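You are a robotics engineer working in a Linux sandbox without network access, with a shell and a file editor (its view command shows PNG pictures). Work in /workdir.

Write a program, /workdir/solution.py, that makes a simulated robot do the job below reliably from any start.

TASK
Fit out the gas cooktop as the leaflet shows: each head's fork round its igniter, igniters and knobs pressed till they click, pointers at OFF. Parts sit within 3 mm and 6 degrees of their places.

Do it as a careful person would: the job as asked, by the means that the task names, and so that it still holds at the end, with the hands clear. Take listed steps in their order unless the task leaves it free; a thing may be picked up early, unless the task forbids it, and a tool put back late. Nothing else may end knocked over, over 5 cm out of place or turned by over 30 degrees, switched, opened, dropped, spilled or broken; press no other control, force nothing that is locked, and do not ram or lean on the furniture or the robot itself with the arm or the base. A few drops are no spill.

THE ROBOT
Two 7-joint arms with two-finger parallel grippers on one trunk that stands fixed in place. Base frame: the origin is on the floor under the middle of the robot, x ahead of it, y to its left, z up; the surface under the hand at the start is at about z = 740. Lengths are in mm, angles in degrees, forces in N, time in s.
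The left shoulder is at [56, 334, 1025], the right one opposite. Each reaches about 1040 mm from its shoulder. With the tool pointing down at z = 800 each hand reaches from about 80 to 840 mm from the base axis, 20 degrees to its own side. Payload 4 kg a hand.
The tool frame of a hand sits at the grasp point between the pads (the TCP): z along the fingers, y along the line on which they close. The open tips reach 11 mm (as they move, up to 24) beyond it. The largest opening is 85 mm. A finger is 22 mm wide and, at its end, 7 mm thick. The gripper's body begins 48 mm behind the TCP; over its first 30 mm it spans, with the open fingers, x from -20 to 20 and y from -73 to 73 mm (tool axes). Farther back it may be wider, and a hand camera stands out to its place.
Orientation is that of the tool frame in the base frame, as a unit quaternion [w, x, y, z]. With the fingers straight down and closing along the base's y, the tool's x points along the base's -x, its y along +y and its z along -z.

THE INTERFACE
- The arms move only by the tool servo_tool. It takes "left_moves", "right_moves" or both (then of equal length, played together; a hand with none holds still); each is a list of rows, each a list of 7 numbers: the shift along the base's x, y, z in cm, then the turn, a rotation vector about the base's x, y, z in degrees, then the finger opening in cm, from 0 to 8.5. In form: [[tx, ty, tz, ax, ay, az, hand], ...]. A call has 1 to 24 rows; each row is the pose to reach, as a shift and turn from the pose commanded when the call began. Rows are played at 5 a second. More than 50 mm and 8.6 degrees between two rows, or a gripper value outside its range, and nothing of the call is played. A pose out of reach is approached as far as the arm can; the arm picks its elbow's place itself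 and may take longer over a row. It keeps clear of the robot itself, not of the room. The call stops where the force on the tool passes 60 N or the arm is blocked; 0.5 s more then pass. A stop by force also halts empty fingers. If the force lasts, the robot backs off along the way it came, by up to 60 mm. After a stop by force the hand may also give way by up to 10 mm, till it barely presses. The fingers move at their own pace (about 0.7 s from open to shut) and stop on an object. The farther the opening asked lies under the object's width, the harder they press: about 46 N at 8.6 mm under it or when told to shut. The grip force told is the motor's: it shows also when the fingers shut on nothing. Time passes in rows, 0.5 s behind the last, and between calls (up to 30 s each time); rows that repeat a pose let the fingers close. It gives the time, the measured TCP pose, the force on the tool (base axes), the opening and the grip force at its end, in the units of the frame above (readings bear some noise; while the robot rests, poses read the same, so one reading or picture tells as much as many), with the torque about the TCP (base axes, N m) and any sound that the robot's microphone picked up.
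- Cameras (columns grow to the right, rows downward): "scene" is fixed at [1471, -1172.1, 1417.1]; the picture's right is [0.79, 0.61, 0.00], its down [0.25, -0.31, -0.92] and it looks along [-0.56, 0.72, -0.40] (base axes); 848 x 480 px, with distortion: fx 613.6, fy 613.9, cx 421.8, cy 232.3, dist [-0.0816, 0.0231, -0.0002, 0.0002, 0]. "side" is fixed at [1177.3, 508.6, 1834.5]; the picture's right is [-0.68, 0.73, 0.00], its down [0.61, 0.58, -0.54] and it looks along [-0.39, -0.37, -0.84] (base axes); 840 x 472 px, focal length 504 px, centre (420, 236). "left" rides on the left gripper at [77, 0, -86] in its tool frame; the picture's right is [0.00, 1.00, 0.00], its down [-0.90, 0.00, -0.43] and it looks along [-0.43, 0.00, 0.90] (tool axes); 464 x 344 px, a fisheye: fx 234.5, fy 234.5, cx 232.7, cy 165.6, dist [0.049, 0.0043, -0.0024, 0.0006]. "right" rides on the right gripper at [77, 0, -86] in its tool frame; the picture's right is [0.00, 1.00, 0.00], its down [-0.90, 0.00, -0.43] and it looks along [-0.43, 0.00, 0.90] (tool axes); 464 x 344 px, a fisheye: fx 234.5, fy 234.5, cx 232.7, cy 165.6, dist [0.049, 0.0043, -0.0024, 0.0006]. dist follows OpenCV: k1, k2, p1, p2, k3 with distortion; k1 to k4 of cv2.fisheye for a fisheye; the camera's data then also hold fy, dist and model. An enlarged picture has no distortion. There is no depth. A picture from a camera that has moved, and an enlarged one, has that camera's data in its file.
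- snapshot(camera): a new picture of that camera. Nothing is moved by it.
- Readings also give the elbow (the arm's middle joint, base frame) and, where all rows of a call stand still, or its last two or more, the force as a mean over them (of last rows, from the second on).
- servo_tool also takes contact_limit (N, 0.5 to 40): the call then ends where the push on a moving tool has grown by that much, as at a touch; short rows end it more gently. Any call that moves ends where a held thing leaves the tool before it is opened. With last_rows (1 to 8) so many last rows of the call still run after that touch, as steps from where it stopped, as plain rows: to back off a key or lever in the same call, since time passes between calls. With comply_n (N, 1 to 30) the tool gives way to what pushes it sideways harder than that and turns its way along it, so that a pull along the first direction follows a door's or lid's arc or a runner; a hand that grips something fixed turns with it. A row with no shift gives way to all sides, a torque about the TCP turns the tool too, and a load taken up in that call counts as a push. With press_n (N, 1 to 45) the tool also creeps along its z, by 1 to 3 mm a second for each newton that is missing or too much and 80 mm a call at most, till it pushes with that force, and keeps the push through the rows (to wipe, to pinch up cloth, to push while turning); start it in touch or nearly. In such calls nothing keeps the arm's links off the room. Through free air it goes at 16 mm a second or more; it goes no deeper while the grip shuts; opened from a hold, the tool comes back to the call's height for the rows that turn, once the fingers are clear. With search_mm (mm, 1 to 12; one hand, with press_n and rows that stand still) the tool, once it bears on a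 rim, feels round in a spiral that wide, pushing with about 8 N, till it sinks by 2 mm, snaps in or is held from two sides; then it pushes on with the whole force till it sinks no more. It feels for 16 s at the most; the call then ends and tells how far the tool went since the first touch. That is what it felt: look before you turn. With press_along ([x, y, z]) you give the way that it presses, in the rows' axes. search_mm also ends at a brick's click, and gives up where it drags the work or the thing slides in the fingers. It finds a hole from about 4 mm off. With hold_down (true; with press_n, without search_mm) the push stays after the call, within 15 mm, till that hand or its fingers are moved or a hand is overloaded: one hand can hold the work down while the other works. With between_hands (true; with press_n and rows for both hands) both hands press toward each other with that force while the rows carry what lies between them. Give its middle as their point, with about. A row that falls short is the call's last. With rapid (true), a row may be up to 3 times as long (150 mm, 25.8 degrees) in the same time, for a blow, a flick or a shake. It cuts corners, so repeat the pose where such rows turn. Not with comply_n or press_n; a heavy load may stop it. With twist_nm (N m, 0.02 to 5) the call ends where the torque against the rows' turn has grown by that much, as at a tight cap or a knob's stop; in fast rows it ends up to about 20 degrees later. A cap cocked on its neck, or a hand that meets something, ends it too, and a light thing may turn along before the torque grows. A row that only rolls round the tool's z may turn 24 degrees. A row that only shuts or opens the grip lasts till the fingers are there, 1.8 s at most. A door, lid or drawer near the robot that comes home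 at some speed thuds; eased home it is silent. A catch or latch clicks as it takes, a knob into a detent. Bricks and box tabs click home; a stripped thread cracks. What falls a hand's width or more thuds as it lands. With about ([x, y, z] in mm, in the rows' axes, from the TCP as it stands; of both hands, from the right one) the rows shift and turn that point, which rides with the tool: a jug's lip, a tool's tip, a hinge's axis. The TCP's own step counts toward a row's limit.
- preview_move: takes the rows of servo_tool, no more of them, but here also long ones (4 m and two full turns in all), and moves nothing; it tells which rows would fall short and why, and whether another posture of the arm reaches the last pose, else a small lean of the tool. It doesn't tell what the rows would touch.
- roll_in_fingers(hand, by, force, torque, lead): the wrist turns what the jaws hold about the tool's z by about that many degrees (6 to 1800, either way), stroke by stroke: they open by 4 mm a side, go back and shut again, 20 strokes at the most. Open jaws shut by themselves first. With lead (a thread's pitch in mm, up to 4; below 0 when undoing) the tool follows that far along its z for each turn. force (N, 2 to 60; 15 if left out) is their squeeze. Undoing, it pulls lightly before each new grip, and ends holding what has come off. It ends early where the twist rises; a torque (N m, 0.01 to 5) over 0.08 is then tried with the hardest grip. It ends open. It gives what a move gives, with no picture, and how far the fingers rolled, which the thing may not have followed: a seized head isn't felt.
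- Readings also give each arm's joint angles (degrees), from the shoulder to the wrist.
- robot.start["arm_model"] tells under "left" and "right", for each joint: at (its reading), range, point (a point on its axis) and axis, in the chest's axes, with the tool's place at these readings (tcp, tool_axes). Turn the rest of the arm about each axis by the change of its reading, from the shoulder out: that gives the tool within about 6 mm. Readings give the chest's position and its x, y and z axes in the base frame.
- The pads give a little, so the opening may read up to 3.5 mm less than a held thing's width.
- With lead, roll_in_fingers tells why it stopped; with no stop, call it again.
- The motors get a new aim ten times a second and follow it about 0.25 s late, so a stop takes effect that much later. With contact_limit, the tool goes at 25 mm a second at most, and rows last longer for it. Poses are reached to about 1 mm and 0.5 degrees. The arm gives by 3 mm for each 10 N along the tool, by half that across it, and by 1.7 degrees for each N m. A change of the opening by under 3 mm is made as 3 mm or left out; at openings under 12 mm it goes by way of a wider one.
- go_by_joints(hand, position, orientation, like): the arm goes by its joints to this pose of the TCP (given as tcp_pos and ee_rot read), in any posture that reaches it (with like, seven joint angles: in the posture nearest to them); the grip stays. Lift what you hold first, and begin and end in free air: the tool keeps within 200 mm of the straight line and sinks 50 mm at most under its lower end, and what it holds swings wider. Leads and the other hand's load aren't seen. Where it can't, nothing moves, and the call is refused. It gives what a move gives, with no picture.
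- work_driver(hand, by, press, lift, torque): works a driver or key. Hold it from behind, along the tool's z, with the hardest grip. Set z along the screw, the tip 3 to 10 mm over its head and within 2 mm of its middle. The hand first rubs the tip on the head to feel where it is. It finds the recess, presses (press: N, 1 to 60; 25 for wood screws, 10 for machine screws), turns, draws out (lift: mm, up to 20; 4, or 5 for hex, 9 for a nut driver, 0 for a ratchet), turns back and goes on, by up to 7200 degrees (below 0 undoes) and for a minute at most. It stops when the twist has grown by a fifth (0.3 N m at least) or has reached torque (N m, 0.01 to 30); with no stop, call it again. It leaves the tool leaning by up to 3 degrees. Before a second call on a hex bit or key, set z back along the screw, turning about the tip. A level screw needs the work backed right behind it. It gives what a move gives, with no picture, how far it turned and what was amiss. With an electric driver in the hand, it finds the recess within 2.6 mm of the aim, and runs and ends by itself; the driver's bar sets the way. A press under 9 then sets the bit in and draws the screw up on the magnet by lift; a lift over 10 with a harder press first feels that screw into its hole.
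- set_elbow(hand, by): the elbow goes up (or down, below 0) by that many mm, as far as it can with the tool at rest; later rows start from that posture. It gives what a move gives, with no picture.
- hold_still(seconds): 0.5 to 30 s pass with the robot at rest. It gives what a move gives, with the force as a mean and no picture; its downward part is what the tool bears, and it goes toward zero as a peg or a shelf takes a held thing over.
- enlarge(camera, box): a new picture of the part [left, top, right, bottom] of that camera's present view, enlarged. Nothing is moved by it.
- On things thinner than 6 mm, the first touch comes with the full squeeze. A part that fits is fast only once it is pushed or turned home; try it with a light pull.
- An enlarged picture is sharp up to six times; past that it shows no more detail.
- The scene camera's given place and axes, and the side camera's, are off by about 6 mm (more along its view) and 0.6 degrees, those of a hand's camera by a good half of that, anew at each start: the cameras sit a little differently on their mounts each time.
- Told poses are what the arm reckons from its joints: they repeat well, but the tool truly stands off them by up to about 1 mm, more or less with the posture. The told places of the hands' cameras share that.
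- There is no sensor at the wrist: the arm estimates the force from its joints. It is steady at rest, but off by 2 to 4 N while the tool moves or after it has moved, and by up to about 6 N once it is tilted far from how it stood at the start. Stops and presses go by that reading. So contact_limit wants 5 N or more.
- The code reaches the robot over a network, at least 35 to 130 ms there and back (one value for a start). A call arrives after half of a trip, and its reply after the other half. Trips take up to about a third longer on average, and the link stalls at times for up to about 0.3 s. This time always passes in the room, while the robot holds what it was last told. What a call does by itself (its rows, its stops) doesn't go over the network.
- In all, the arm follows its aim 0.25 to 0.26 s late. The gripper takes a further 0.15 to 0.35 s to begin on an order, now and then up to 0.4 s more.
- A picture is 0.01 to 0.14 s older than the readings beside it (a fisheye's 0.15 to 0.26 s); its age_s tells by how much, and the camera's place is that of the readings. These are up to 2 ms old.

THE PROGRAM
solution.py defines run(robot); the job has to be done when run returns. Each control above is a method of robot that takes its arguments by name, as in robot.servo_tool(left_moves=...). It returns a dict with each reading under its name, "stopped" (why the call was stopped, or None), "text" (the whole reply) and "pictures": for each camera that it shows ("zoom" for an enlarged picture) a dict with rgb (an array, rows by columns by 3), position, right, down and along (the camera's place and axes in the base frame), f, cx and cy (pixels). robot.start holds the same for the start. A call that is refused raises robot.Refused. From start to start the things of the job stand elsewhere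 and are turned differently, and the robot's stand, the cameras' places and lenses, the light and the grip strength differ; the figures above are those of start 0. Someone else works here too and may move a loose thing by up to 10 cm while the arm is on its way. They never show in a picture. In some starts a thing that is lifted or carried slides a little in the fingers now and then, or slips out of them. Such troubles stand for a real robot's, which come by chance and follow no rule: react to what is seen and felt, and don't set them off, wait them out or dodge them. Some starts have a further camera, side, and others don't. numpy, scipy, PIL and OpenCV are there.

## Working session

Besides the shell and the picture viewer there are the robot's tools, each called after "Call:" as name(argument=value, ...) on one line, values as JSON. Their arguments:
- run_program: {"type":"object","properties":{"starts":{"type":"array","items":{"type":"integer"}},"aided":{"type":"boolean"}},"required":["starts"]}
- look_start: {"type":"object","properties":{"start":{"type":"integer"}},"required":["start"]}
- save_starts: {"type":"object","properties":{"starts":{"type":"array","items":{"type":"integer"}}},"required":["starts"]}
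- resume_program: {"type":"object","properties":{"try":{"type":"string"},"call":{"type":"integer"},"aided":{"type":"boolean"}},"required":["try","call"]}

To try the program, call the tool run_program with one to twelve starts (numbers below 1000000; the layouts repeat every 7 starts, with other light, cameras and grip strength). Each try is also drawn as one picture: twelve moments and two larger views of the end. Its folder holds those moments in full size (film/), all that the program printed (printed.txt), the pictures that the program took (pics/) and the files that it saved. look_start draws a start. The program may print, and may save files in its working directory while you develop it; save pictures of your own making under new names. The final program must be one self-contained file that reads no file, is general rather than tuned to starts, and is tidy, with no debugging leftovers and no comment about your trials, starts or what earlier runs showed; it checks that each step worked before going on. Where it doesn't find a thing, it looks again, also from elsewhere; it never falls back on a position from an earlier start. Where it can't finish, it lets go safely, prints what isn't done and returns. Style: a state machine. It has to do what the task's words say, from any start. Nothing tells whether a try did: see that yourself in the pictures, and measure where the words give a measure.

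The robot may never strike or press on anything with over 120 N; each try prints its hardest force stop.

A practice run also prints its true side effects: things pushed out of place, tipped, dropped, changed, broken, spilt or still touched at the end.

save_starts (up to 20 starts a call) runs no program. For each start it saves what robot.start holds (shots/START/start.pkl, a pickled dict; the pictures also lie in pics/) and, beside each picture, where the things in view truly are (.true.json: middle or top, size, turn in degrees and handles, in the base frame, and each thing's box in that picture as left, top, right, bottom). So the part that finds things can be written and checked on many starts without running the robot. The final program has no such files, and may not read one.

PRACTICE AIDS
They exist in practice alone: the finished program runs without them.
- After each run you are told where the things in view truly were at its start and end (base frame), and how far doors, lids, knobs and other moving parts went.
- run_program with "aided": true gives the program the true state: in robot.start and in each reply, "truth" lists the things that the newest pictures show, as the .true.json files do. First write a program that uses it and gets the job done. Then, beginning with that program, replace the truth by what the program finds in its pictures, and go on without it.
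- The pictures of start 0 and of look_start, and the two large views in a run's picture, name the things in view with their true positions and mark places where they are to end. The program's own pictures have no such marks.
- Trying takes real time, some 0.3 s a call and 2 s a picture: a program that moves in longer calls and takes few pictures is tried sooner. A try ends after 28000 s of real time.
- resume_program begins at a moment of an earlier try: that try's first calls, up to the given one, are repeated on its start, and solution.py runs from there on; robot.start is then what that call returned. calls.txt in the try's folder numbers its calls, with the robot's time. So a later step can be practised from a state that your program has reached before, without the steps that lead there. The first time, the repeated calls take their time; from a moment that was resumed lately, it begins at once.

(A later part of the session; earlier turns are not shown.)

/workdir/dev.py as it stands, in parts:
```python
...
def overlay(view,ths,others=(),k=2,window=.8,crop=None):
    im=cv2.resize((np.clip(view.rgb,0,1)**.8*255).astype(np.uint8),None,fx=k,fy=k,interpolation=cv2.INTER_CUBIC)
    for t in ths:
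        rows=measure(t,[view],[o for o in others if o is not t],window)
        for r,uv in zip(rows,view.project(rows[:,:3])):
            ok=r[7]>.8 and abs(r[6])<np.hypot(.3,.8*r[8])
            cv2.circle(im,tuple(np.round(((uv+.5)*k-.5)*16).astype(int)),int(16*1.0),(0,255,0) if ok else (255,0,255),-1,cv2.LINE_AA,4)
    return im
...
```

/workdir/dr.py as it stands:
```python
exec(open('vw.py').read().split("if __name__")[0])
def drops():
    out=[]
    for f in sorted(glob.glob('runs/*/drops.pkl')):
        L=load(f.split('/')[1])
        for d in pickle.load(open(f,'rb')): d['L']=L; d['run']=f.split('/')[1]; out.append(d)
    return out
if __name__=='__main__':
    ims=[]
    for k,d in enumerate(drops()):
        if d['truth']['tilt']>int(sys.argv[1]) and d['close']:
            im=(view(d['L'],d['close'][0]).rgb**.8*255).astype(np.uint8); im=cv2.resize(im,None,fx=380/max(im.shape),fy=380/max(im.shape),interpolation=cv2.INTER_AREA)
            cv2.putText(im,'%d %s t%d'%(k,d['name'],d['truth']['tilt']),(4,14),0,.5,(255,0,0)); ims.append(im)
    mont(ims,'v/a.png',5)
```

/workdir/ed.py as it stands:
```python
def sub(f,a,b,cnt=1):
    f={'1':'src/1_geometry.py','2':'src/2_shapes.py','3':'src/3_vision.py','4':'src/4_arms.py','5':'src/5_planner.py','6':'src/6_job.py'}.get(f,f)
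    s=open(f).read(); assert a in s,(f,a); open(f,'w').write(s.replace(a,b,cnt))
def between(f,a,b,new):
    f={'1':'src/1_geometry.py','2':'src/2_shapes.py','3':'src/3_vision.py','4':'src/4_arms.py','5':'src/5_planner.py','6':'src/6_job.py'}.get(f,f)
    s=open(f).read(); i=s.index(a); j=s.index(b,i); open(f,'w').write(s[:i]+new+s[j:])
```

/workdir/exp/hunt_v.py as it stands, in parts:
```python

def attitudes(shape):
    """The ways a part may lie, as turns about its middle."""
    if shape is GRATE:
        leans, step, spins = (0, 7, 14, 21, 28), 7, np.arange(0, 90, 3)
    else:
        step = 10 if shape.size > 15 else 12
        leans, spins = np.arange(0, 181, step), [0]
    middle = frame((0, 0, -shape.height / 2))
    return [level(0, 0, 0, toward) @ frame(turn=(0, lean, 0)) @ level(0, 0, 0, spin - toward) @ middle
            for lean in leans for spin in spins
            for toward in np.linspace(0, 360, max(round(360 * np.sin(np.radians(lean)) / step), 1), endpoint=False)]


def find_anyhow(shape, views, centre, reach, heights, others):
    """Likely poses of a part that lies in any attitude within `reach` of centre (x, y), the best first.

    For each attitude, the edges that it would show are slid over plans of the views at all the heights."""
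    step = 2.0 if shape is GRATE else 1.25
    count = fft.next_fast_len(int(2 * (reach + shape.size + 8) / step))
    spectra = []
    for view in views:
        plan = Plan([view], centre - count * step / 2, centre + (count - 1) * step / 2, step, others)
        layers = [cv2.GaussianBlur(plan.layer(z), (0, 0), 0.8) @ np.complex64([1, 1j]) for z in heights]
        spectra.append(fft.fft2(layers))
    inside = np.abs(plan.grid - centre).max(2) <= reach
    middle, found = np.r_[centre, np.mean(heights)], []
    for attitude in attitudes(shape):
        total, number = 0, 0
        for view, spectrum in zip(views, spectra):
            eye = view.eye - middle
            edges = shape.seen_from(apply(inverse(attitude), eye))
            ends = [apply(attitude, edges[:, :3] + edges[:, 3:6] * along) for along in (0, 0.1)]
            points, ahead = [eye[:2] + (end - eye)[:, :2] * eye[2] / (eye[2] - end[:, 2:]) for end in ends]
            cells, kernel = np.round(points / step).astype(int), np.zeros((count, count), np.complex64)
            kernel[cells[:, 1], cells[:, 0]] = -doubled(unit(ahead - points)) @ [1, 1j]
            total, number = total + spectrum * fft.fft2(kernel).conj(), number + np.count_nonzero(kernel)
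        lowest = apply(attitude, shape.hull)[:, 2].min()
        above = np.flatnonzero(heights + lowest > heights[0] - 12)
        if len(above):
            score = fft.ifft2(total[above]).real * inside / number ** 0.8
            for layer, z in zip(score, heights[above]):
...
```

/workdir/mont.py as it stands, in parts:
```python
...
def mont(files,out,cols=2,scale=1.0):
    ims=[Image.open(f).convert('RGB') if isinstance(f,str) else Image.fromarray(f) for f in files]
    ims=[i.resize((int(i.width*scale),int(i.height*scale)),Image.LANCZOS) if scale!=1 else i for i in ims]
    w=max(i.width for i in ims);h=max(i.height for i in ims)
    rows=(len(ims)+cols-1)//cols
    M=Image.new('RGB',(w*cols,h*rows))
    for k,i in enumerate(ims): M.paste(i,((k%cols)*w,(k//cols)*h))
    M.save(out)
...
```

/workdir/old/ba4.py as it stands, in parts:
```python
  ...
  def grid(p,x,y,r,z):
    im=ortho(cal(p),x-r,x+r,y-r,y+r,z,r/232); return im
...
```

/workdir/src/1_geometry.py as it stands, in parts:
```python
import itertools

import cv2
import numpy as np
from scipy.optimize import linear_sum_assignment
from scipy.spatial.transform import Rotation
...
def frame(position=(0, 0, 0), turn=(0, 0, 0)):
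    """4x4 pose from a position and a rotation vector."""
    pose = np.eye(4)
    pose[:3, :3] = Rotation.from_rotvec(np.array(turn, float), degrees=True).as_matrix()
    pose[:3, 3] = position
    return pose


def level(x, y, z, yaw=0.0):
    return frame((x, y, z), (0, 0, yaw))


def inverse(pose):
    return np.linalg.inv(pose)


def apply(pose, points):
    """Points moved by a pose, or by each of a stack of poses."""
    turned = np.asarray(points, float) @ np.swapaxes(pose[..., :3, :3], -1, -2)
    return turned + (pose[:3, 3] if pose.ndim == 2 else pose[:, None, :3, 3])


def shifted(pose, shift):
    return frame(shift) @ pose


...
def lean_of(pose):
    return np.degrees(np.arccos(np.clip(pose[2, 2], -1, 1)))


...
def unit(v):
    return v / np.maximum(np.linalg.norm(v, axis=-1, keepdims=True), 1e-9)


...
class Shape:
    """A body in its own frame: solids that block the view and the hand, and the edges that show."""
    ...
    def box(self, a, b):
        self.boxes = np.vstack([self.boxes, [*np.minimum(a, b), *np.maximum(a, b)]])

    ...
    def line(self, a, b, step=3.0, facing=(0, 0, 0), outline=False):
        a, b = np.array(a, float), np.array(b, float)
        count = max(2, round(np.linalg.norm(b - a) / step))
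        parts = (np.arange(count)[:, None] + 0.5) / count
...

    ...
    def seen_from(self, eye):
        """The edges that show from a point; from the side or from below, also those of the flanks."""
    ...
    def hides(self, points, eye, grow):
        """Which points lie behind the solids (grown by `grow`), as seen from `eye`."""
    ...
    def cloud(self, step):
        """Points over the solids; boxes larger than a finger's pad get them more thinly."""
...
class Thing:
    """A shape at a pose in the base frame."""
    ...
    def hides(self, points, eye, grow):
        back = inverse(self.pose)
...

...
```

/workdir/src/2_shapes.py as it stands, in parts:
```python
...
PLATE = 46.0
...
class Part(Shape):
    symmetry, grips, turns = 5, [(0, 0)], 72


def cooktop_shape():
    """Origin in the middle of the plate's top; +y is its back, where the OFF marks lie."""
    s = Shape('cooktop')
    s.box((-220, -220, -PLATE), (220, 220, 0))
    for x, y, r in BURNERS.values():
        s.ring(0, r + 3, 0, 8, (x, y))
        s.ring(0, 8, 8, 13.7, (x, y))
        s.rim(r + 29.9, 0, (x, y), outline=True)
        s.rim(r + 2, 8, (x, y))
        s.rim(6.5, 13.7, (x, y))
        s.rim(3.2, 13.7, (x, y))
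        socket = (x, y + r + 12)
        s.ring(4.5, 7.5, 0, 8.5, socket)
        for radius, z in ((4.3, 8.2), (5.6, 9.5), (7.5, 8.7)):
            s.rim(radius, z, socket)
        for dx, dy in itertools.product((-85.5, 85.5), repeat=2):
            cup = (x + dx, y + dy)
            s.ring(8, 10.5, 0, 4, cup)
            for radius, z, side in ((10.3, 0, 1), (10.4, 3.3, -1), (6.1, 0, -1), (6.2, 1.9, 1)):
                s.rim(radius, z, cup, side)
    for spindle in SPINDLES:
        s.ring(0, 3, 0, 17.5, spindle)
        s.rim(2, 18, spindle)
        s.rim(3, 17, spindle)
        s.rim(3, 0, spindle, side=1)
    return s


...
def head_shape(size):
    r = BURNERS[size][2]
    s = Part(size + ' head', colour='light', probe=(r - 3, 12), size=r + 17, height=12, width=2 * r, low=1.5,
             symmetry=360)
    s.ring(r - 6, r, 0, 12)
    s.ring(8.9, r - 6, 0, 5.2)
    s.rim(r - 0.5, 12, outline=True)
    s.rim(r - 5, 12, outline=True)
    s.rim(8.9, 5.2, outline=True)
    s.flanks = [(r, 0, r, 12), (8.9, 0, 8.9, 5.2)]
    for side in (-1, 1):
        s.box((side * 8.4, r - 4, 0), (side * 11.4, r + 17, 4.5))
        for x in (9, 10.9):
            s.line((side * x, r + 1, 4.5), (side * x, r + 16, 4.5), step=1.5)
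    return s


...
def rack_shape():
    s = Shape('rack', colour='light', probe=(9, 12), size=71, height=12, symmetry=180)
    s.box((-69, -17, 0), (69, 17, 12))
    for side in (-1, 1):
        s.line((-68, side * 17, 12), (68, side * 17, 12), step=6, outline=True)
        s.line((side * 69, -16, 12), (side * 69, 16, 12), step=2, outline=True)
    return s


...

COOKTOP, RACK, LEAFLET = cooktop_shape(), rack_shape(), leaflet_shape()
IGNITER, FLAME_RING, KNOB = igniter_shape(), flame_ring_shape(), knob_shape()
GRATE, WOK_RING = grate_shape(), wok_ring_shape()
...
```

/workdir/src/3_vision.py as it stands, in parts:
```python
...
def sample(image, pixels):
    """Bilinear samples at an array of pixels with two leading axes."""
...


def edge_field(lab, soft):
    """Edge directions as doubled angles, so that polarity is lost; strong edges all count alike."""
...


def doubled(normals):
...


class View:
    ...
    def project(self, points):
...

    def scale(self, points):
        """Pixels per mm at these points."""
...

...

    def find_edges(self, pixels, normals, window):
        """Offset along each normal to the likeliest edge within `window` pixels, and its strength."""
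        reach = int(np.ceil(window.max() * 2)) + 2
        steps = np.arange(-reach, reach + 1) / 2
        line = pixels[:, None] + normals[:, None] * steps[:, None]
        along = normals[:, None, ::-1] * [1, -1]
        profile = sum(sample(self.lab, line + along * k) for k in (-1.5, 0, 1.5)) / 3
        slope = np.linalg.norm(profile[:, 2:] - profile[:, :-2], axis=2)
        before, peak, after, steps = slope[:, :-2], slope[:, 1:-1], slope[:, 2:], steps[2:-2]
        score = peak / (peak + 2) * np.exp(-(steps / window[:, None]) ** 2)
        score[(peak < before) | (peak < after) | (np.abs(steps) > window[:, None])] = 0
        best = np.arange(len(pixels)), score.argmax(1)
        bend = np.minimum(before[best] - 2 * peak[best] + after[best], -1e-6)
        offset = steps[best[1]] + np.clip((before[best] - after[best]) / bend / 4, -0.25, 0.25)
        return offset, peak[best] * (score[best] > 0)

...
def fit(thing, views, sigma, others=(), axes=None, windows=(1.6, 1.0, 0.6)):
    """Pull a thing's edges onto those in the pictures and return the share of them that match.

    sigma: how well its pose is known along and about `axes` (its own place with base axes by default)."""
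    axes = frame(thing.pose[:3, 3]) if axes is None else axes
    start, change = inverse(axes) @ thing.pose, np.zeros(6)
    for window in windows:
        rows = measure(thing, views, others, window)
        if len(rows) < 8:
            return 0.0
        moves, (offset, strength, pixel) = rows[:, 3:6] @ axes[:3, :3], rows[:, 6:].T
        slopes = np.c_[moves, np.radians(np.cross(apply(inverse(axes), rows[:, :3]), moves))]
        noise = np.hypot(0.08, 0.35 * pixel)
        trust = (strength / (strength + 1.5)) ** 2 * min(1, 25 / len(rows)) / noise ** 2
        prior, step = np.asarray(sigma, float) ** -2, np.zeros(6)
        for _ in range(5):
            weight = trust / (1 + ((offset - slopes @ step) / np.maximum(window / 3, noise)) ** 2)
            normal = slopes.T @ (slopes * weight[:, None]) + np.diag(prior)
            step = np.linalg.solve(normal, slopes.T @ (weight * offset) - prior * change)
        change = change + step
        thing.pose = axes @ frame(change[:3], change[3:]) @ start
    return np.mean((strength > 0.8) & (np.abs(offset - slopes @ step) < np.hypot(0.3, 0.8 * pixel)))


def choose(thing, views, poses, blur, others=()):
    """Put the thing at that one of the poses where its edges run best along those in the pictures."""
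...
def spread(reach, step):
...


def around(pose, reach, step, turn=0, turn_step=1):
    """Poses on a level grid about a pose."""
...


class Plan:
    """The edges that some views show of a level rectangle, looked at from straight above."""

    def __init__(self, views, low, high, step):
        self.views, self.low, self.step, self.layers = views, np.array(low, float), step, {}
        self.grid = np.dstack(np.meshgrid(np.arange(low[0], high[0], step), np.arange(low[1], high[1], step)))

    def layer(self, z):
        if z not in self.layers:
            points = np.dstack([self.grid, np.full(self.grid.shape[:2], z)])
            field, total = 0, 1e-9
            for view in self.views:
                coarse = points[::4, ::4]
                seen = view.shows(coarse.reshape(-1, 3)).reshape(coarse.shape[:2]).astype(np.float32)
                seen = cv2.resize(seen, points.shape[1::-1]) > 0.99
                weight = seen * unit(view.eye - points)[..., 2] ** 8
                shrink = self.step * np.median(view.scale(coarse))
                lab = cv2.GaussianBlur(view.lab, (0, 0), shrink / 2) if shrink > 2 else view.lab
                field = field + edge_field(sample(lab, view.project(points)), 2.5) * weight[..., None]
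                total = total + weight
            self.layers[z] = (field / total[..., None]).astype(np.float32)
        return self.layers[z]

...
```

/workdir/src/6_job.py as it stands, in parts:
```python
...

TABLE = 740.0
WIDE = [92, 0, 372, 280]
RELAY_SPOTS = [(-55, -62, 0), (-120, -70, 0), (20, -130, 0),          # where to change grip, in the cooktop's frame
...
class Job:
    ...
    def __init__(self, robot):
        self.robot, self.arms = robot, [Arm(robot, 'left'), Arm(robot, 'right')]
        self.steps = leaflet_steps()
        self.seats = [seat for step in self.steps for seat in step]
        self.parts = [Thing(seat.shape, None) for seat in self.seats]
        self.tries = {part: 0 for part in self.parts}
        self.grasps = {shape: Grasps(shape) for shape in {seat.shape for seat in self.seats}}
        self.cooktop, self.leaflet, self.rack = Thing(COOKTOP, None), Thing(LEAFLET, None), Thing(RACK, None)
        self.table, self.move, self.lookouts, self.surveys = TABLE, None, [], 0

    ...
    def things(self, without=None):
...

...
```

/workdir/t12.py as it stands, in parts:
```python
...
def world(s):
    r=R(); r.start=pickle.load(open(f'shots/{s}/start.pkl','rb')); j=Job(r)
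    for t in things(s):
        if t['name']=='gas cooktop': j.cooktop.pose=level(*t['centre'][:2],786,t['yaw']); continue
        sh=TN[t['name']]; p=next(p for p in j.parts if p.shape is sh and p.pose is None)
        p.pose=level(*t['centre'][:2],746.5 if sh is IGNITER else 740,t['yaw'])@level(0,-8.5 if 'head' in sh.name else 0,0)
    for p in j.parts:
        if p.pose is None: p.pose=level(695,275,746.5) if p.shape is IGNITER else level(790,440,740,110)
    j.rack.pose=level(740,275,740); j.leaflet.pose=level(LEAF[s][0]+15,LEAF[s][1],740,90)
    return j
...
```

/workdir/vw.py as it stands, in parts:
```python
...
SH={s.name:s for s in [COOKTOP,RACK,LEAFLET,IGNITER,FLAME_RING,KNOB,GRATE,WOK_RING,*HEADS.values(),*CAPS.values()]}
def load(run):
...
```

```bash
cd /workdir && python3 - <<'E'
from ed import *
sub('1',"from scipy.optimize","from scipy import fft\nfrom scipy.optimize")
sub('3',"    def find_edges(","""    def unexplained(self, things):
        \"\"\"A mask of the picture that is 0 along the edges of these things and 1 elsewhere.\"\"\"
        mask = np.ones(self.rgb.shape[:2], np.float32)
        for thing in things:
            edges = self.edges(thing)
            if len(edges):
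                ends = np.stack([apply(thing.pose, edges[:, :3] + edges[:, 3:6] * along) for along in (-2.2, 2.2)], 1)
                cv2.polylines(mask, np.int32(self.project(ends).round()), False, 0,
                              int(2 * np.median(self.scale(ends))) + 1)
        return mask

    def find_edges(""")
sub('3',"""    \"\"\"The edges that some views show of a level rectangle, looked at from straight above.\"\"\"

    def __init__(self, views, low, high, step):
        self.views, self.low, self.step, self.layers = views, np.array(low, float), step, {}
""","""    \"\"\"The edges that some views show of a level rectangle, looked at from straight above,
    less those of the known things.\"\"\"

    def __init__(self, views, low, high, step, known=()):
        self.views, self.masks, self.step, self.layers = views, [view.unexplained(known) for view in views], step, {}
""")
sub('3',"            for view in self.views:\n                coarse","            for view, mask in zip(self.views, self.masks):\n                coarse")
sub('3',"""                field = field + edge_field(sample(lab, view.project(points)), 2.5) * weight[..., None]
""","""                pixels = view.project(points)
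                field = field + edge_field(sample(lab, pixels), 2.5) * (weight * sample(mask, pixels))[..., None]
""")
sub('3',"field, total = 0, 1e-9","field, total = 0, 1e-12")
sub('2',"""    symmetry, grips, turns = 5, [(0, 0)], 72
""","""    symmetry, grips, turns = 5, [(0, 0)], 72

    def middle(self, pose):
        return apply(pose, (0, 0, self.height / 2))

    def hull(self):
        \"\"\"Points on which it may rest, whichever way up.\"\"\"
        return np.vstack([self.cloud(6), self.edges[:, :3]])
""")
open('src/3_vision.py','a').write('''
def attitudes(shape):
    """The ways a part may lie, as poses with its middle at the origin."""
    step, most, spins = (7, 28, np.arange(0, 90, 3)) if shape is GRATE else (10, 180, [0])
    return [level(0, 0, 0, toward) @ frame(turn=(0, lean, 0)) @ level(0, 0, -shape.height / 2, spin - toward)
            for lean in np.arange(0, most + 1, step) for spin in spins
            for toward in np.linspace(0, 360, max(round(360 * np.sin(np.radians(lean)) / step), 1), endpoint=False)]


def find_anyhow(shape, views, centre, reach, heights, step, known):
    """Scores and poses of a part in any attitude, with its middle within `reach` of centre (x, y).

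    The edges that it would show in each attitude are slid over plans of the views at each of the heights."""
    count, spectra = fft.next_fast_len(int(2 * (reach + shape.size + 8) / step)), []
    for view in views:
        plan = Plan([view], centre - count * step / 2, centre + (count - 1) * step / 2, step, known)
        spectra.append(fft.fft2([cv2.GaussianBlur(plan.layer(z), (0, 0), 0.8) @ np.complex64([1, 1j])
                                 for z in heights]))
    inside, found = np.abs(plan.grid - centre).max(2) <= reach, []
    for attitude in attitudes(shape):
        total, length = 0, 0
        for view, spectrum in zip(views, spectra):
            eye = view.eye - [*centre, np.mean(heights)]
            edges = shape.seen_from(apply(inverse(attitude), eye))
            ends = [apply(attitude, edges[:, :3] + edges[:, 3:6] * along) for along in (0, 0.1)]
            points, ahead = [eye[:2] + (end - eye)[:, :2] * eye[2] / (eye[2] - end[:, 2:]) for end in ends]
            cells, kernel = np.round(points / step).astype(int), np.zeros((count, count), np.complex64)
            kernel[cells[:, 1], cells[:, 0]] = -doubled(unit(ahead - points)) @ [1, 1j]
            total, length = total + spectrum * fft.fft2(kernel).conj(), length + np.count_nonzero(kernel)
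        for score, z in zip(fft.ifft2(total).real * inside / np.sqrt(length), heights):
            cell = np.unravel_index(score.argmax(), score.shape)
            found.append((score[cell], shifted(attitude, (*plan.grid[cell], z))))
    return found


def best_few(shape, found, count, distance, angle):
    """The best of the scored poses that differ from each other by some distance or some angle."""
    poses = []
    for _, pose in sorted(found, key=lambda item: -item[0]):
        if all(np.linalg.norm((shape.middle(pose) - shape.middle(other)) * [1, 1, 0.4]) > distance
               or pose[:3, 2] @ other[:3, 2] < np.cos(np.radians(angle)) for other in poses):
            poses.append(pose)
            if len(poses) == count:
                break
    return poses


def settle(thing, views, others):
    """Fit a part in all six ways from a rough pose; returns the share and the number of matching edge points."""
    shape = thing.shape
    for windows in ((2.5, 1.6), (1.4, 0.9, 0.6)):
        if shape is not GRATE:
            choose(thing, views, around(thing.pose, 0, 1, shape.symmetry // 10 * 5, 2), 0.7, others)
        quality = fit(thing, views, (3, 3, 5, 7, 7, 7), others, frame(shape.middle(thing.pose)), windows)
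    return quality, quality * sum(len(view.edges(thing, others)) for view in views)
''')
E
cat > t21.py <<'E'
import sys
from dr import *
def mid(t): return apply(t.pose,(0,8.5 if 'head' in t.shape.name else 0,t.shape.height/2))
D=drops(); ims=[]
for k in map(int,sys.argv[2:]):
    d=D[k]; s=SH[d['name']]; V=[view(d['L'],i) for i in d['wide']]; oth=[Thing(SH[a],b) for a,b in d['things']]; T=d['truth']; t0=time.time(); c=np.array(T['centre'],float)
    if sys.argv[1]=='w':
        F=[]
        for dx in (-80,0,80):
          for dy in (-80,0,80):
            if s is not GRATE or dx==dy==0: F+=find_anyhow(s,V,d['at'][:2,3]+[dx,dy],40 if s is not GRATE else 100,745+np.arange(0,100,9.),2 if s is GRATE else 1.25,oth)
        P=best_few(s,F,5,25,180); sc={id(p):x for x,p in F}
        print(k,s.name,T['tilt'],'%.0fs'%(time.time()-t0),' '.join('%.1f(%.0f,%.0f)'%(sc[id(p)],np.linalg.norm((s.middle(p)-c)[:2]),s.middle(p)[2]-c[2]) for p in P),flush=True)
    else:
        V=[view(d['L'],i) for i in d['close']]
        F=find_anyhow(s,V,c[:2]+[4,-5],20,c[2]+2+spread(24,6),2 if s is GRATE else .8,oth); R=[]
        for i,p in enumerate(best_few(s,F,12,3,14)):
            t=Thing(s,p); q,n=settle(t,V,oth); R.append((q*q*n,q,n,i,t))
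        R.sort(key=lambda r:-r[0]); t=R[0][4]
        alt=[r for r in R if np.linalg.norm(mid(r[4])-mid(t))>3 or r[4].pose[:3,2]@t.pose[:3,2]<.98]
        print(k,s.name,T['tilt'],'%.0fs'%(time.time()-t0),'q%.2f n%d #%d'%R[0][1:4],'lean %.0f'%lean_of(t.pose),(mid(t)-c).round(1),'| alt',*['q%.2f n%d lean %.0f'%(*r[1:3],lean_of(r[4].pose)) for r in alt[:1]],flush=True)
E
(python3 t21.py c 0 1 3 4 5 8 10 16 20 22 > v/o1.txt &  python3 t21.py c 23 24 34 35 37 47 48 38 12 7 25 27 > v/o2.txt; wait); cat v/o1.txt v/o2.txt
```

```text
0 igniter 90 2s q0.84 n264 #0 lean 89 [-1.  -0.6 -0.4] | alt q0.56 n122 lean 126
1 medium head 11 4s q0.69 n243 #1 lean 173 [16.5 -3.6 -1.6] | alt q0.70 n222 lean 164
3 igniter 63 2s q0.93 n126 #3 lean 63 [ 1.6  0.4 -0.5] | alt q0.73 n180 lean 116
4 igniter 90 3s q0.90 n277 #5 lean 90 [ 0.2  1.5 -1.1] | alt q0.62 n153 lean 116
5 large head 11 5s q1.00 n398 #4 lean 12 [-1.4 -0.9  0.8] | alt q0.70 n258 lean 170
8 igniter 90 3s q0.88 n285 #4 lean 91 [-0.  -0.8 -0.4] | alt q0.58 n134 lean 139
10 large head 11 4s q0.88 n348 #2 lean 11 [0.8 1.  0.8] | alt q0.70 n259 lean 167
16 medium head 12 4s q0.89 n314 #1 lean 11 [-0.1  0.2  1. ] | alt q0.65 n179 lean 167
20 large head 10 4s q0.79 n309 #0 lean 10 [-1.   1.3  1.6] | alt q0.56 n167 lean 173
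22 medium head 73 4s q0.69 n294 #4 lean 73 [1.1 4.4 8. ] | alt q0.64 n263 lean 73
23 small head 10 3s q0.82 n239 #3 lean 11 [-0.9  0.7  1.5] | alt q0.69 n203 lean 167
24 knob 90 3s q0.83 n277 #0 lean 90 [-1.1 -0.1 -1.7] | alt q0.58 n130 lean 84
34 igniter 90 2s q0.67 n52 #10 lean 36 [ 4.9  1.5 14.1] | alt q0.63 n49 lean 150
35 large head 69 4s q0.73 n364 #0 lean 69 [0.3 1.2 6. ] | alt q0.62 n202 lean 109
37 small head 10 4s q0.92 n283 #2 lean 10 [-1.  -0.5  0.2] | alt q0.66 n203 lean 171
47 large head 9 4s q0.85 n336 #1 lean 8 [-0.8  0.2  0.1] | alt q0.65 n222 lean 169
48 medium head 16 4s q0.88 n313 #3 lean 15 [-0.3  0.3  1. ] | alt q0.75 n232 lean 166
38 medium cap 0 3s q0.77 n249 #0 lean 1 [ 0.8 -0.1 -0.5] | alt q0.42 n123 lean 26
12 igniter 0 2s q0.88 n123 #2 lean 0 [-0.4 -0.  -0.2] | alt q0.73 n157 lean 180
7 igniter 0 2s q0.90 n124 #7 lean 0 [ 0.1 -0.2  1.1] | alt q0.73 n157 lean 180
25 knob 0 3s q0.95 n183 #0 lean 1 [-0.6 -0.2 -1.7] | alt q0.87 n129 lean 165
27 grate 16 8s q0.83 n550 #10 lean 16 [-0.5  2.1  0.9] | alt q0.49 n325 lean 16
```

```bash
cd /workdir && cat > t22.py <<'E'
from dr import *
D=drops(); ims=[]
for k,crop in ((35,(.3,.75,.25,.85)),(22,(.3,.75,.25,.85)),(1,(.25,.75,.25,.75))):
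    for i in D[k]['close']:
        im=(view(D[k]['L'],i).rgb*255).astype(np.uint8); h,w=im.shape[:2]; im=im[int(h*crop[2]):int(h*crop[3]),int(w*crop[0]):int(w*crop[1])]
        ims.append(cv2.resize(im,None,fx=500/max(im.shape),fy=500/max(im.shape),interpolation=cv2.INTER_CUBIC))
mont(ims,'v/a.png',3)
E
python3 t22.py; (python3 t21.py w 0 1 3 4 5 8 10 22  > v/o1.txt &  python3 t21.py w 23 24 34 35 38 12 27 > v/o2.txt; wait); cat v/o1.txt v/o2.txt
```

```text
0 igniter 90 11s 4.8(3,7) 3.7(16,-38) 3.2(122,34) 2.7(98,52) 2.6(150,43)
1 medium head 11 20s 9.2(8,-8) 7.4(8,-8) 5.9(144,37) 5.6(145,37) 5.4(19,-53)
3 igniter 63 12s 5.5(110,-6) 4.1(148,30) 4.0(105,3) 4.0(138,48) 4.0(132,30)
4 igniter 90 11s 5.8(145,-1) 5.7(100,-1) 5.4(58,-1) 4.6(4,-1) 3.6(102,44)
5 large head 11 22s 13.5(7,-8) 7.5(128,37) 7.3(41,55) 7.0(74,64) 6.8(51,37)
8 igniter 90 11s 2.9(9,-38) 2.6(135,25) 2.6(159,25) 2.5(124,43) 2.4(109,43)
10 large head 11 22s 9.4(9,-8) 6.6(134,19) 6.6(140,28) 6.2(108,46) 5.6(18,-53)
22 medium head 73 19s 5.5(8,-1) 5.1(75,71) 5.1(116,62) 5.0(49,44) 5.0(42,44)
23 small head 10 18s 6.2(115,38) 6.1(8,2) 5.8(99,47) 5.0(106,38) 4.3(143,38)
24 knob 90 13s 5.9(2,-4) 5.3(47,77) 4.9(129,-4) 4.9(36,23) 4.8(90,14)
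34 igniter 90 12s 5.7(81,-1) 3.1(79,17) 2.9(67,17) 2.8(5,-1) 2.7(69,53)
35 large head 69 21s 6.8(8,-5) 6.6(99,58) 6.5(107,22) 6.5(69,-23) 6.4(70,22)
38 medium cap 0 16s 14.5(1,-1) 8.4(114,17) 7.9(112,17) 7.8(104,8) 7.3(136,17)
12 igniter 0 11s 5.3(5,-4) 4.5(5,-4) 4.1(122,-40) 4.0(148,-49) 3.9(128,-40)
27 grate 16 20s 16.0(2,1) 10.2(86,-44) 10.1(17,-44) 7.4(78,-35) 5.8(80,37)
```

View /workdir/v/a.png

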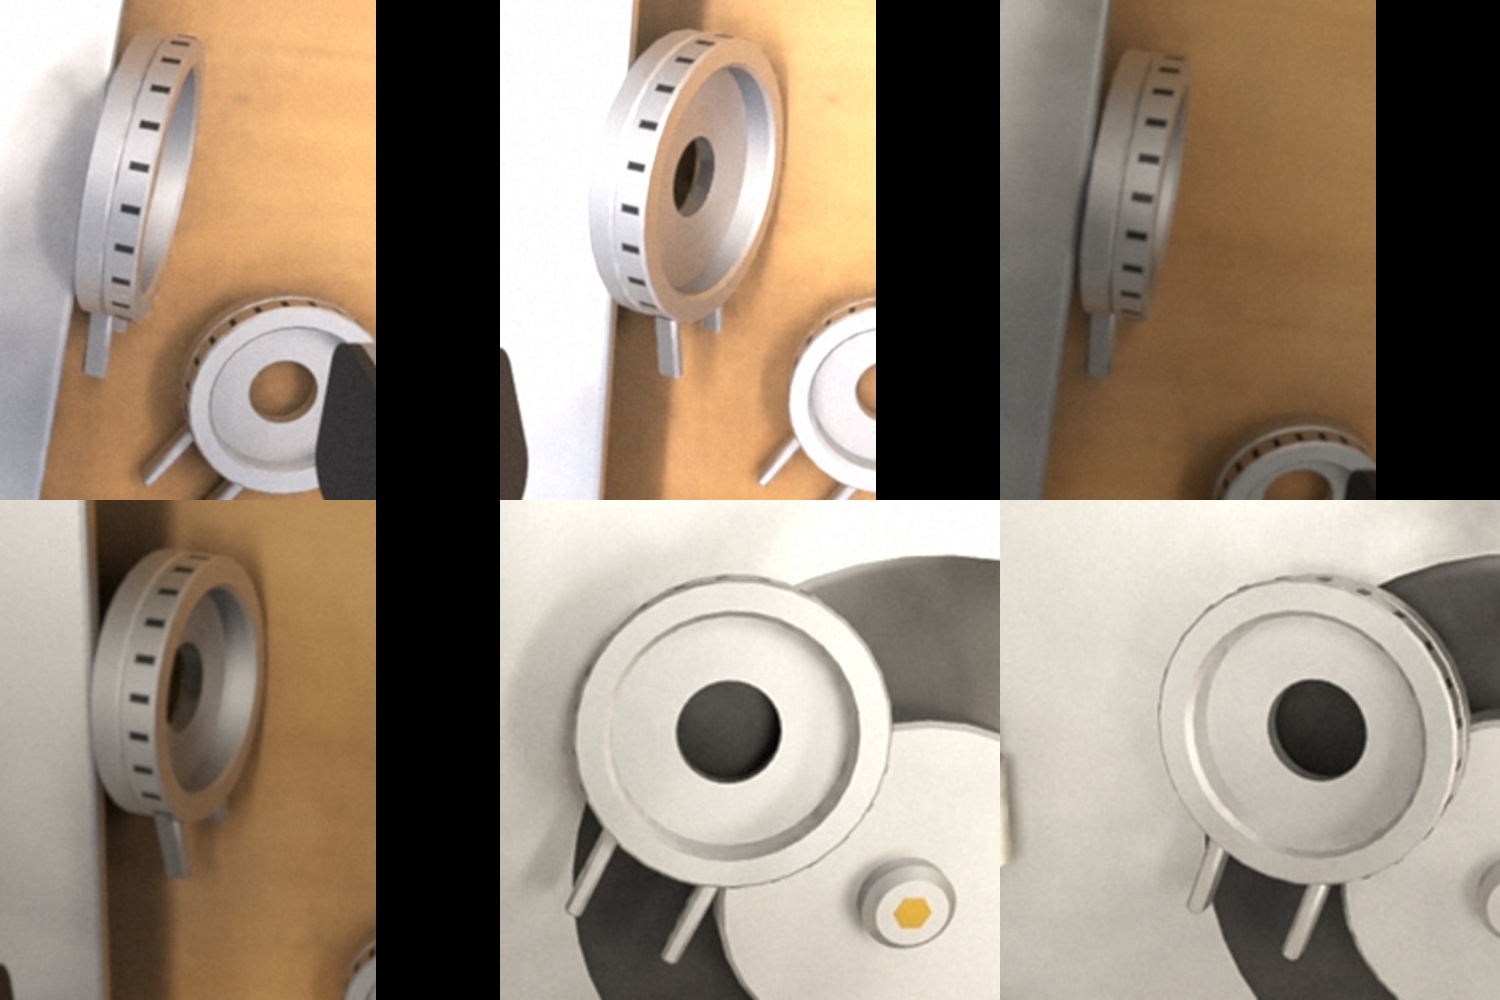

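```bash
cd /workdir && cat > t23.py <<'E'
from dr import *
L=load('013_start26'); ims=[]
ck=[f for f in L['fits'] if f['name']=='cooktop'][-1]['after']
for i in (4,5):
    v=view(L,i); im=cv2.resize((v.rgb**.6*255).astype(np.uint8),None,fx=4,fy=4,interpolation=cv2.INTER_CUBIC)
    for h,z,col in ((220,0,(255,0,0)),(220,-46,(0,0,255)),(210,-46,(0,255,0)),(200,-46,(255,255,0))):
        P=np.array([(s*h,y,z) for s in (-1,1) for y in range(-200,201,25)],float)
        for uv in v.project(apply(ck,P)): cv2.circle(im,tuple(int(a) for a in np.clip((uv+.5)*4,-99,9999)),2,col,-1)
    u=v.project(apply(ck,np.array([[220*(1 if i==4 else -1),0,-20.]])))[0]*4; x=int(np.clip(u[0]-300,0,im.shape[1]-600)); y=int(np.clip(u[1]-300,0,im.shape[0]-600))
    print(v.eye,u); ims.append(im[y:y+600,x:x+600])
mont(ims,'v/a.png',2)
E
python3 t23.py
```

```text
[ 599.87  426.55 1155.33] [1660.69  474.43]
[ 596.43 -430.07 1159.37] [278.77 500.87]
```

View /workdir/v/a.png

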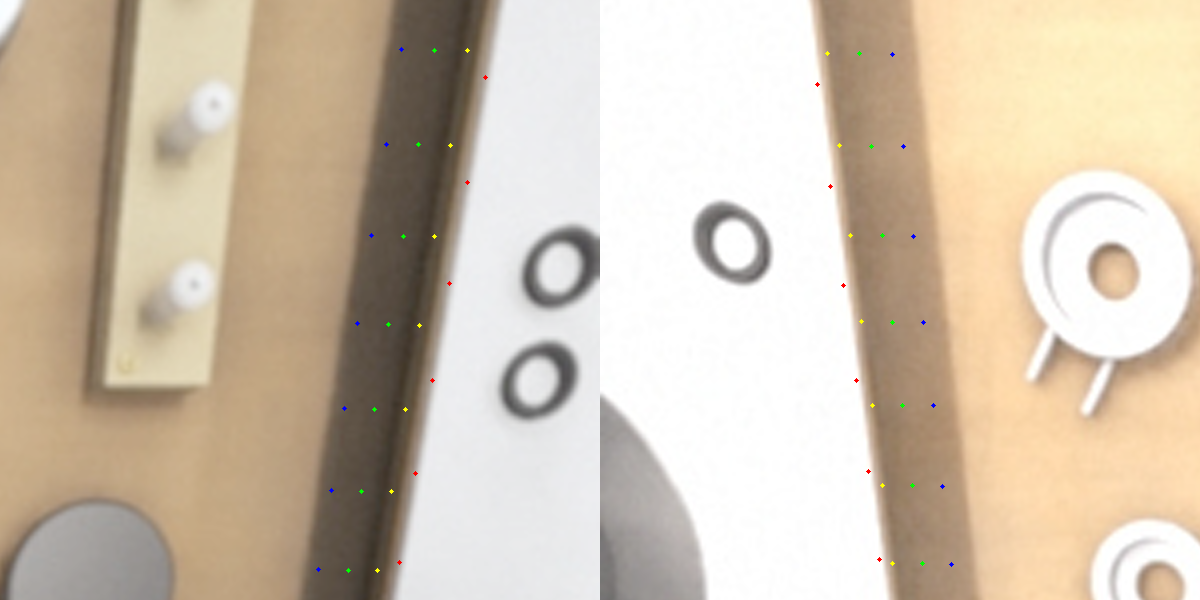

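```bash
cd /workdir && cat > t23.py <<'E'
from dr import *
import json
ims=[]
for s in sorted(glob.glob('shots/*/start.pkl'))[:2]:
    S=pickle.load(open(s,'rb')); p=S['pictures']['scene']; im=p['rgb']; T=json.load(open(glob.glob(s.replace('start.pkl','pics/*scene.true.json'))[0])); T=T if isinstance(T,list) else T.get('things',T)
    c=[t for t in T if t['name']=='gas cooktop'][0]; b=[int(x) for x in c['box']]; print(c)
    im=im[b[1]:b[3]+15,b[0]-10:b[2]+10]; ims.append(cv2.resize((255*(im/255)**.6).astype(np.uint8),None,fx=4,fy=4,interpolation=cv2.INTER_CUBIC))
mont(ims,'v/a.png',2)
E
python3 t23.py
```

```text
{'name': 'gas cooktop', 'centre': [657.0, -15.0, 772.0], 'size': [440.0, 440.0, 64.0], 'yaw': 88.0, 'tilt': 0, 'foot_top_z': [740.0, 804.0], 'box': [330, 203, 568, 317]}
{'name': 'gas cooktop', 'centre': [655.0, 12.0, 772.0], 'size': [440.0, 440.0, 64.0], 'yaw': 90.0, 'tilt': 0, 'foot_top_z': [740.0, 804.0], 'box': [331, 211, 576, 322]}
```

View /workdir/v/a.png

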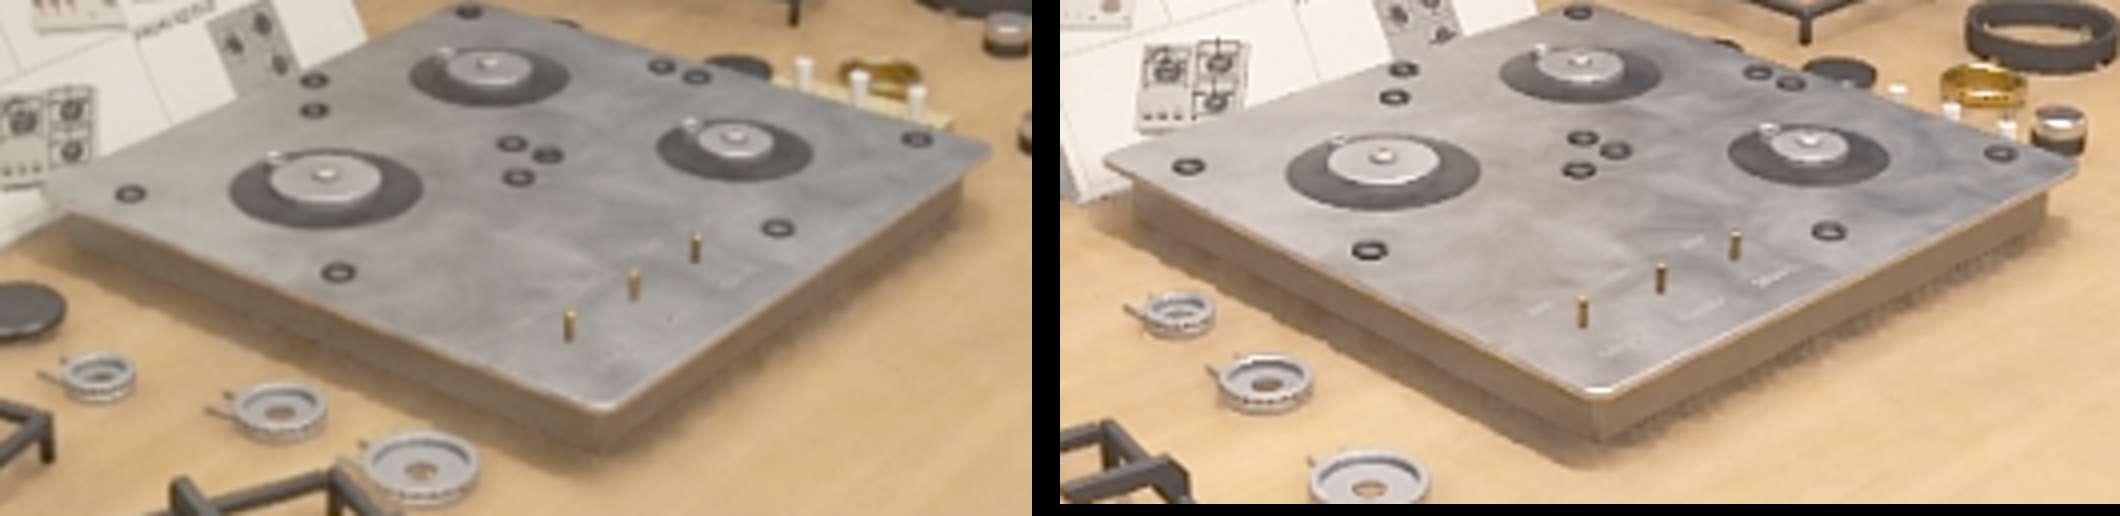

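```bash
cd /workdir && python3 - <<'E'
from ed import *
sub('2',"    s.box((-220, -220, -PLATE), (220, 220, 0))\n","    s.box((-220, -220, -4), (220, 220, 0))\n    s.box((-200, -200, -PLATE), (200, 200, 0))\n")
sub('2',"""            s.line((side * x, r + 1, 4.5), (side * x, r + 16, 4.5), step=1.5)
""","""            s.line((side * x, r + 1, 4.5), (side * x, r + 16, 4.5), step=1.5)
            s.line((side * x, r + 1, 0), (side * x, r + 16, 0), step=1.5, facing=(side * np.sign(x - 10), 0, -1))
""")
sub('2',"""    def hull(self):
        \"\"\"Points on which it may rest, whichever way up.\"\"\"
        return np.vstack([self.cloud(6), self.edges[:, :3]])
""","""    @functools.cached_property
    def hull(self):
        \"\"\"Points on which it may rest, whichever way up.\"\"\"
        return np.vstack([self.cloud(4), self.edges[::2, :3]])
""")
sub('1',"import itertools\n","import functools\nimport itertools\n")
sub('2',"COOKTOP, RACK, LEAFLET =","""TABLE = Shape('table', boxes=np.array([[-2000.0, -2000, -100, 2000, 2000, 0]]))
COOKTOP, RACK, LEAFLET =""")
sub('6',"TABLE = 740.0\n","")
sub('6',"= TABLE, None","= 740.0, None")
between('3',"def best_few(","def settle(",'''def could_rest(thing, others, slack):
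    """Whether a part is within `slack` of resting on the other things, and not inside them."""
    points = apply(thing.pose, thing.shape.hull)
    lifted = points + [0, 0, slack]
    return (not any(other.hides(lifted, lifted + 0.01, -slack / 2).any() for other in others)
            and any(other.hides(points, points - [0, 0, slack], 2).any() for other in others))


def best_few(shape, found, others, count, distance, angle):
    """The best of the scored poses in which a part could rest, and that differ by some distance or angle."""
    poses = []
    for _, pose in sorted(found, key=lambda item: -item[0])[:1500]:
        if len(poses) < count and all(
                np.linalg.norm((shape.middle(pose) - shape.middle(other)) * [1, 1, 0.4]) > distance
                or pose[:3, 2] @ other[:3, 2] < np.cos(np.radians(angle)) for other in poses):
            poses += [pose] if could_rest(Thing(shape, pose), others, 8) else []
    return poses


''')
E
sed -i 's/P=best_few(s,F,5,25,180)/P=best_few(s,F,oth+TB,5,25,180)/; s/best_few(s,F,12,3,14)/best_few(s,F,oth+TB,16,3,12)/; s/^D=drops(); ims=\[\]/D=drops(); ims=[]; TB=[Thing(TABLE,level(0,0,740))]/; s/R.append((q\*q\*n,q,n,i,t))/R.append((q**3*n*(1-lean_of(t.pose)\/720)*could_rest(t,oth+TB,4),q,n,i,t))/' t21.py
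(python3 t21.py c 0 1 3 4 5 8 10 16 20 22 > v/o1.txt &  python3 t21.py c 23 24 34 35 37 47 48 38 12 7 25 27 > v/o2.txt; wait); cat v/o1.txt v/o2.txt;  (python3 t21.py w 0 1 3 4 5 8 10 22  > v/o1.txt &  python3 t21.py w 23 24 34 35 38 12 27 > v/o2.txt; wait); cat v/o1.txt v/o2.txt
```

```text
0 igniter 90 4s q0.84 n264 #0 lean 89 [-1.  -0.6 -0.4] | alt q0.61 n151 lean 116
1 medium head 11 6s q0.83 n293 #4 lean 11 [ 0.4 -0.1 -0. ] | alt q0.69 n272 lean 165
3 igniter 63 4s q0.95 n126 #7 lean 63 [ 1.6  0.4 -0.5] | alt q0.73 n180 lean 116
4 igniter 90 4s q0.90 n277 #4 lean 90 [ 0.2  1.5 -1.1] | alt q0.62 n153 lean 116
5 large head 11 6s q1.00 n398 #13 lean 11 [-1.4 -0.9  0.8] | alt q0.70 n312 lean 172
8 igniter 90 4s q0.88 n285 #2 lean 91 [-0.  -0.8 -0.4] | alt q0.71 n180 lean 121
10 large head 11 6s q0.88 n348 #1 lean 11 [0.8 1.  0.8] | alt q0.60 n251 lean 172
16 medium head 12 5s q0.87 n306 #2 lean 11 [-0.1  0.2  1. ] | alt q0.68 n258 lean 176
20 large head 10 6s q0.79 n310 #5 lean 10 [-1.   1.3  1.6] | alt q0.60 n268 lean 168
22 medium head 73 5s q0.65 n296 #1 lean 73 [0.9 4.3 7.6] | alt q0.63 n287 lean 73
23 small head 10 6s q0.82 n239 #9 lean 11 [-0.9  0.7  1.5] | alt q0.70 n261 lean 163
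24 knob 90 4s q0.83 n277 #0 lean 90 [-1.1 -0.1 -1.7] | alt q0.42 n139 lean 102
34 igniter 90 3s q0.70 n67 #9 lean 38 [3.4 1.2 9.3] | alt q0.50 n55 lean 153
35 large head 69 6s q0.71 n372 #1 lean 69 [-0.2  0.8  4.6] | alt q0.48 n203 lean 80
37 small head 10 5s q0.94 n287 #12 lean 10 [-1.  -0.5  0.2] | alt q0.66 n241 lean 172
47 large head 9 5s q0.88 n349 #6 lean 8 [-0.8  0.2  0.1] | alt q0.68 n287 lean 175
48 medium head 16 5s q0.88 n313 #3 lean 15 [-0.3  0.3  1. ] | alt q0.68 n293 lean 171
38 medium cap 0 4s q0.77 n249 #0 lean 1 [ 0.8 -0.1 -0.5] | alt q0.65 n250 lean 180
12 igniter 0 3s q0.88 n123 #2 lean 0 [-0.4 -0.  -0.2] | alt q0.73 n157 lean 180
7 igniter 0 3s q0.46 n99 #2 lean 167 [-2.1  1.4 -3.1] | alt q0.73 n157 lean 180
25 knob 0 3s q0.95 n183 #0 lean 1 [-0.6 -0.2 -1.7] | alt q0.56 n135 lean 16
27 grate 16 12s q0.83 n550 #2 lean 16 [-0.5  2.1  0.9] | alt q0.47 n312 lean 18
0 igniter 90 12s 4.8(3,7) 2.6(128,16) 2.1(106,16)
1 medium head 11 21s 8.8(8,1) 4.6(151,19) 4.2(153,19)
3 igniter 63 11s 3.9(2,3) 3.9(101,3) 3.5(139,39) 3.4(102,-33) 3.3(135,48)
4 igniter 90 13s 5.1(56,8) 4.9(100,8) 4.8(146,8) 4.6(4,-1) 3.6(102,44)
5 large head 11 24s 12.2(8,1) 10.8(8,1) 7.4(129,55) 7.3(41,55) 7.0(74,64)
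8 igniter 90 12s 2.8(4,7) 2.3(131,-2) 2.1(147,-2) 2.1(153,-2) 2.0(136,-47)
10 large head 11 24s 9.3(10,1) 6.8(140,10) 6.7(140,28) 5.4(65,19) 5.4(75,10)
22 medium head 73 19s 5.5(48,44) 5.2(9,8) 5.0(104,71) 5.0(139,44) 5.0(42,44)
23 small head 10 18s 5.8(8,2) 5.5(119,29) 5.2(9,2) 5.2(42,2) 4.4(110,29)
24 knob 90 13s 5.9(2,-4) 4.9(36,23) 4.7(116,23) 4.7(134,5) 4.6(115,41)
34 igniter 90 12s 5.4(89,-1) 3.1(79,17) 2.9(73,26) 2.9(73,26) 2.9(67,17)
35 large head 69 23s 6.8(8,-5) 6.7(105,40) 6.5(107,22) 6.3(99,31) 6.2(60,67)
38 medium cap 0 17s 14.5(1,-1) 8.4(114,17) 7.9(112,17) 7.2(147,17) 6.7(124,35)
12 igniter 0 11s 5.3(5,-4) 4.5(5,-4) 4.1(122,-40) 3.9(128,-40) 3.1(133,-40)
27 grate 16 22s 16.0(2,1)
```

```bash
cd /workdir && python3 - <<'E'
from ed import *
sub('2',"    s.box((-69, -17, 0), (69, 17, 12))\n    for side in (-1, 1):\n","    for side in (-1, 1):\n        s.box((-69, side * 4.5, 0), (69, side * 17, 12))\n        for near, far in ((4.5, 40.5), (49.5, 69)):\n            s.box((side * near, -17, 0), (side * far, 17, 12))\n")
sub('3',"""                              int(2 * np.median(self.scale(ends))) + 1)
""","""                              int(2 * np.median(self.scale(ends))) + 1)
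                if isinstance(thing.shape, Part) and thing.shape.size < 50:
                    outline = cv2.convexHull(np.int32(self.project(apply(thing.pose, thing.shape.hull)).round()))
                    cv2.fillConvexPoly(mask, outline, 0)
""")
sub('3',"0 along the edges of these things and 1 elsewhere","0 on what these things account for, and 1 elsewhere")
sub('3',"found.append((score[cell], shifted","found.append((score[cell] * likelihood(attitude), shifted")
sub('3',"def find_anyhow(",'''def likelihood(pose):
    """Parts seldom turn right over, and from below they look much like a part of their top."""
    return 1 - 0.2 * np.clip(lean_of(pose) / 45 - 2, 0, 1)


def find_anyhow(''')
E
sed -i 's/(1-lean_of(t.pose)\/720)/likelihood(t.pose)/' t21.py; cat >> t21.py <<'E'
        ims+=[overlay(v,[t],oth,k=600/max(v.rgb.shape),window=.6)[120:500,110:490] for v in V]
if ims: mont(ims,'v/a.png',4)
E
(python3 t21.py w 3 4 22 34 35 > v/o1.txt &  python3 t21.py c 22 35 34 7 > v/o2.txt; wait); cat v/o1.txt v/o2.txt
```

```text
3 igniter 63 13s 3.7(104,3) 3.4(102,-33) 3.3(135,48) 3.2(2,3) 3.1(82,-33)
4 igniter 90 12s 5.7(149,-1) 5.4(100,-1) 5.3(65,-1) 4.6(3,-1) 3.5(102,44)
22 medium head 73 20s 5.2(9,8) 5.2(47,62) 5.0(104,71) 5.0(139,44) 5.0(42,44)
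34 igniter 90 12s 5.4(89,-1) 2.9(73,26) 2.9(77,8) 2.9(67,17) 2.5(28,44)
35 large head 69 21s 6.8(8,-5) 6.5(107,22) 6.4(105,40) 6.2(104,22) 6.2(70,22)
22 medium head 73 6s q0.65 n296 #1 lean 73 [0.9 4.3 7.6] | alt q0.63 n287 lean 73
35 large head 69 7s q0.71 n372 #1 lean 69 [-0.2  0.8  4.6] | alt q0.48 n203 lean 80
34 igniter 90 3s q0.70 n67 #5 lean 38 [3.4 1.2 9.3] | alt q0.50 n55 lean 153
7 igniter 0 3s q0.46 n99 #15 lean 167 [-2.1  1.4 -3.1] | alt q0.47 n65 lean 29
```

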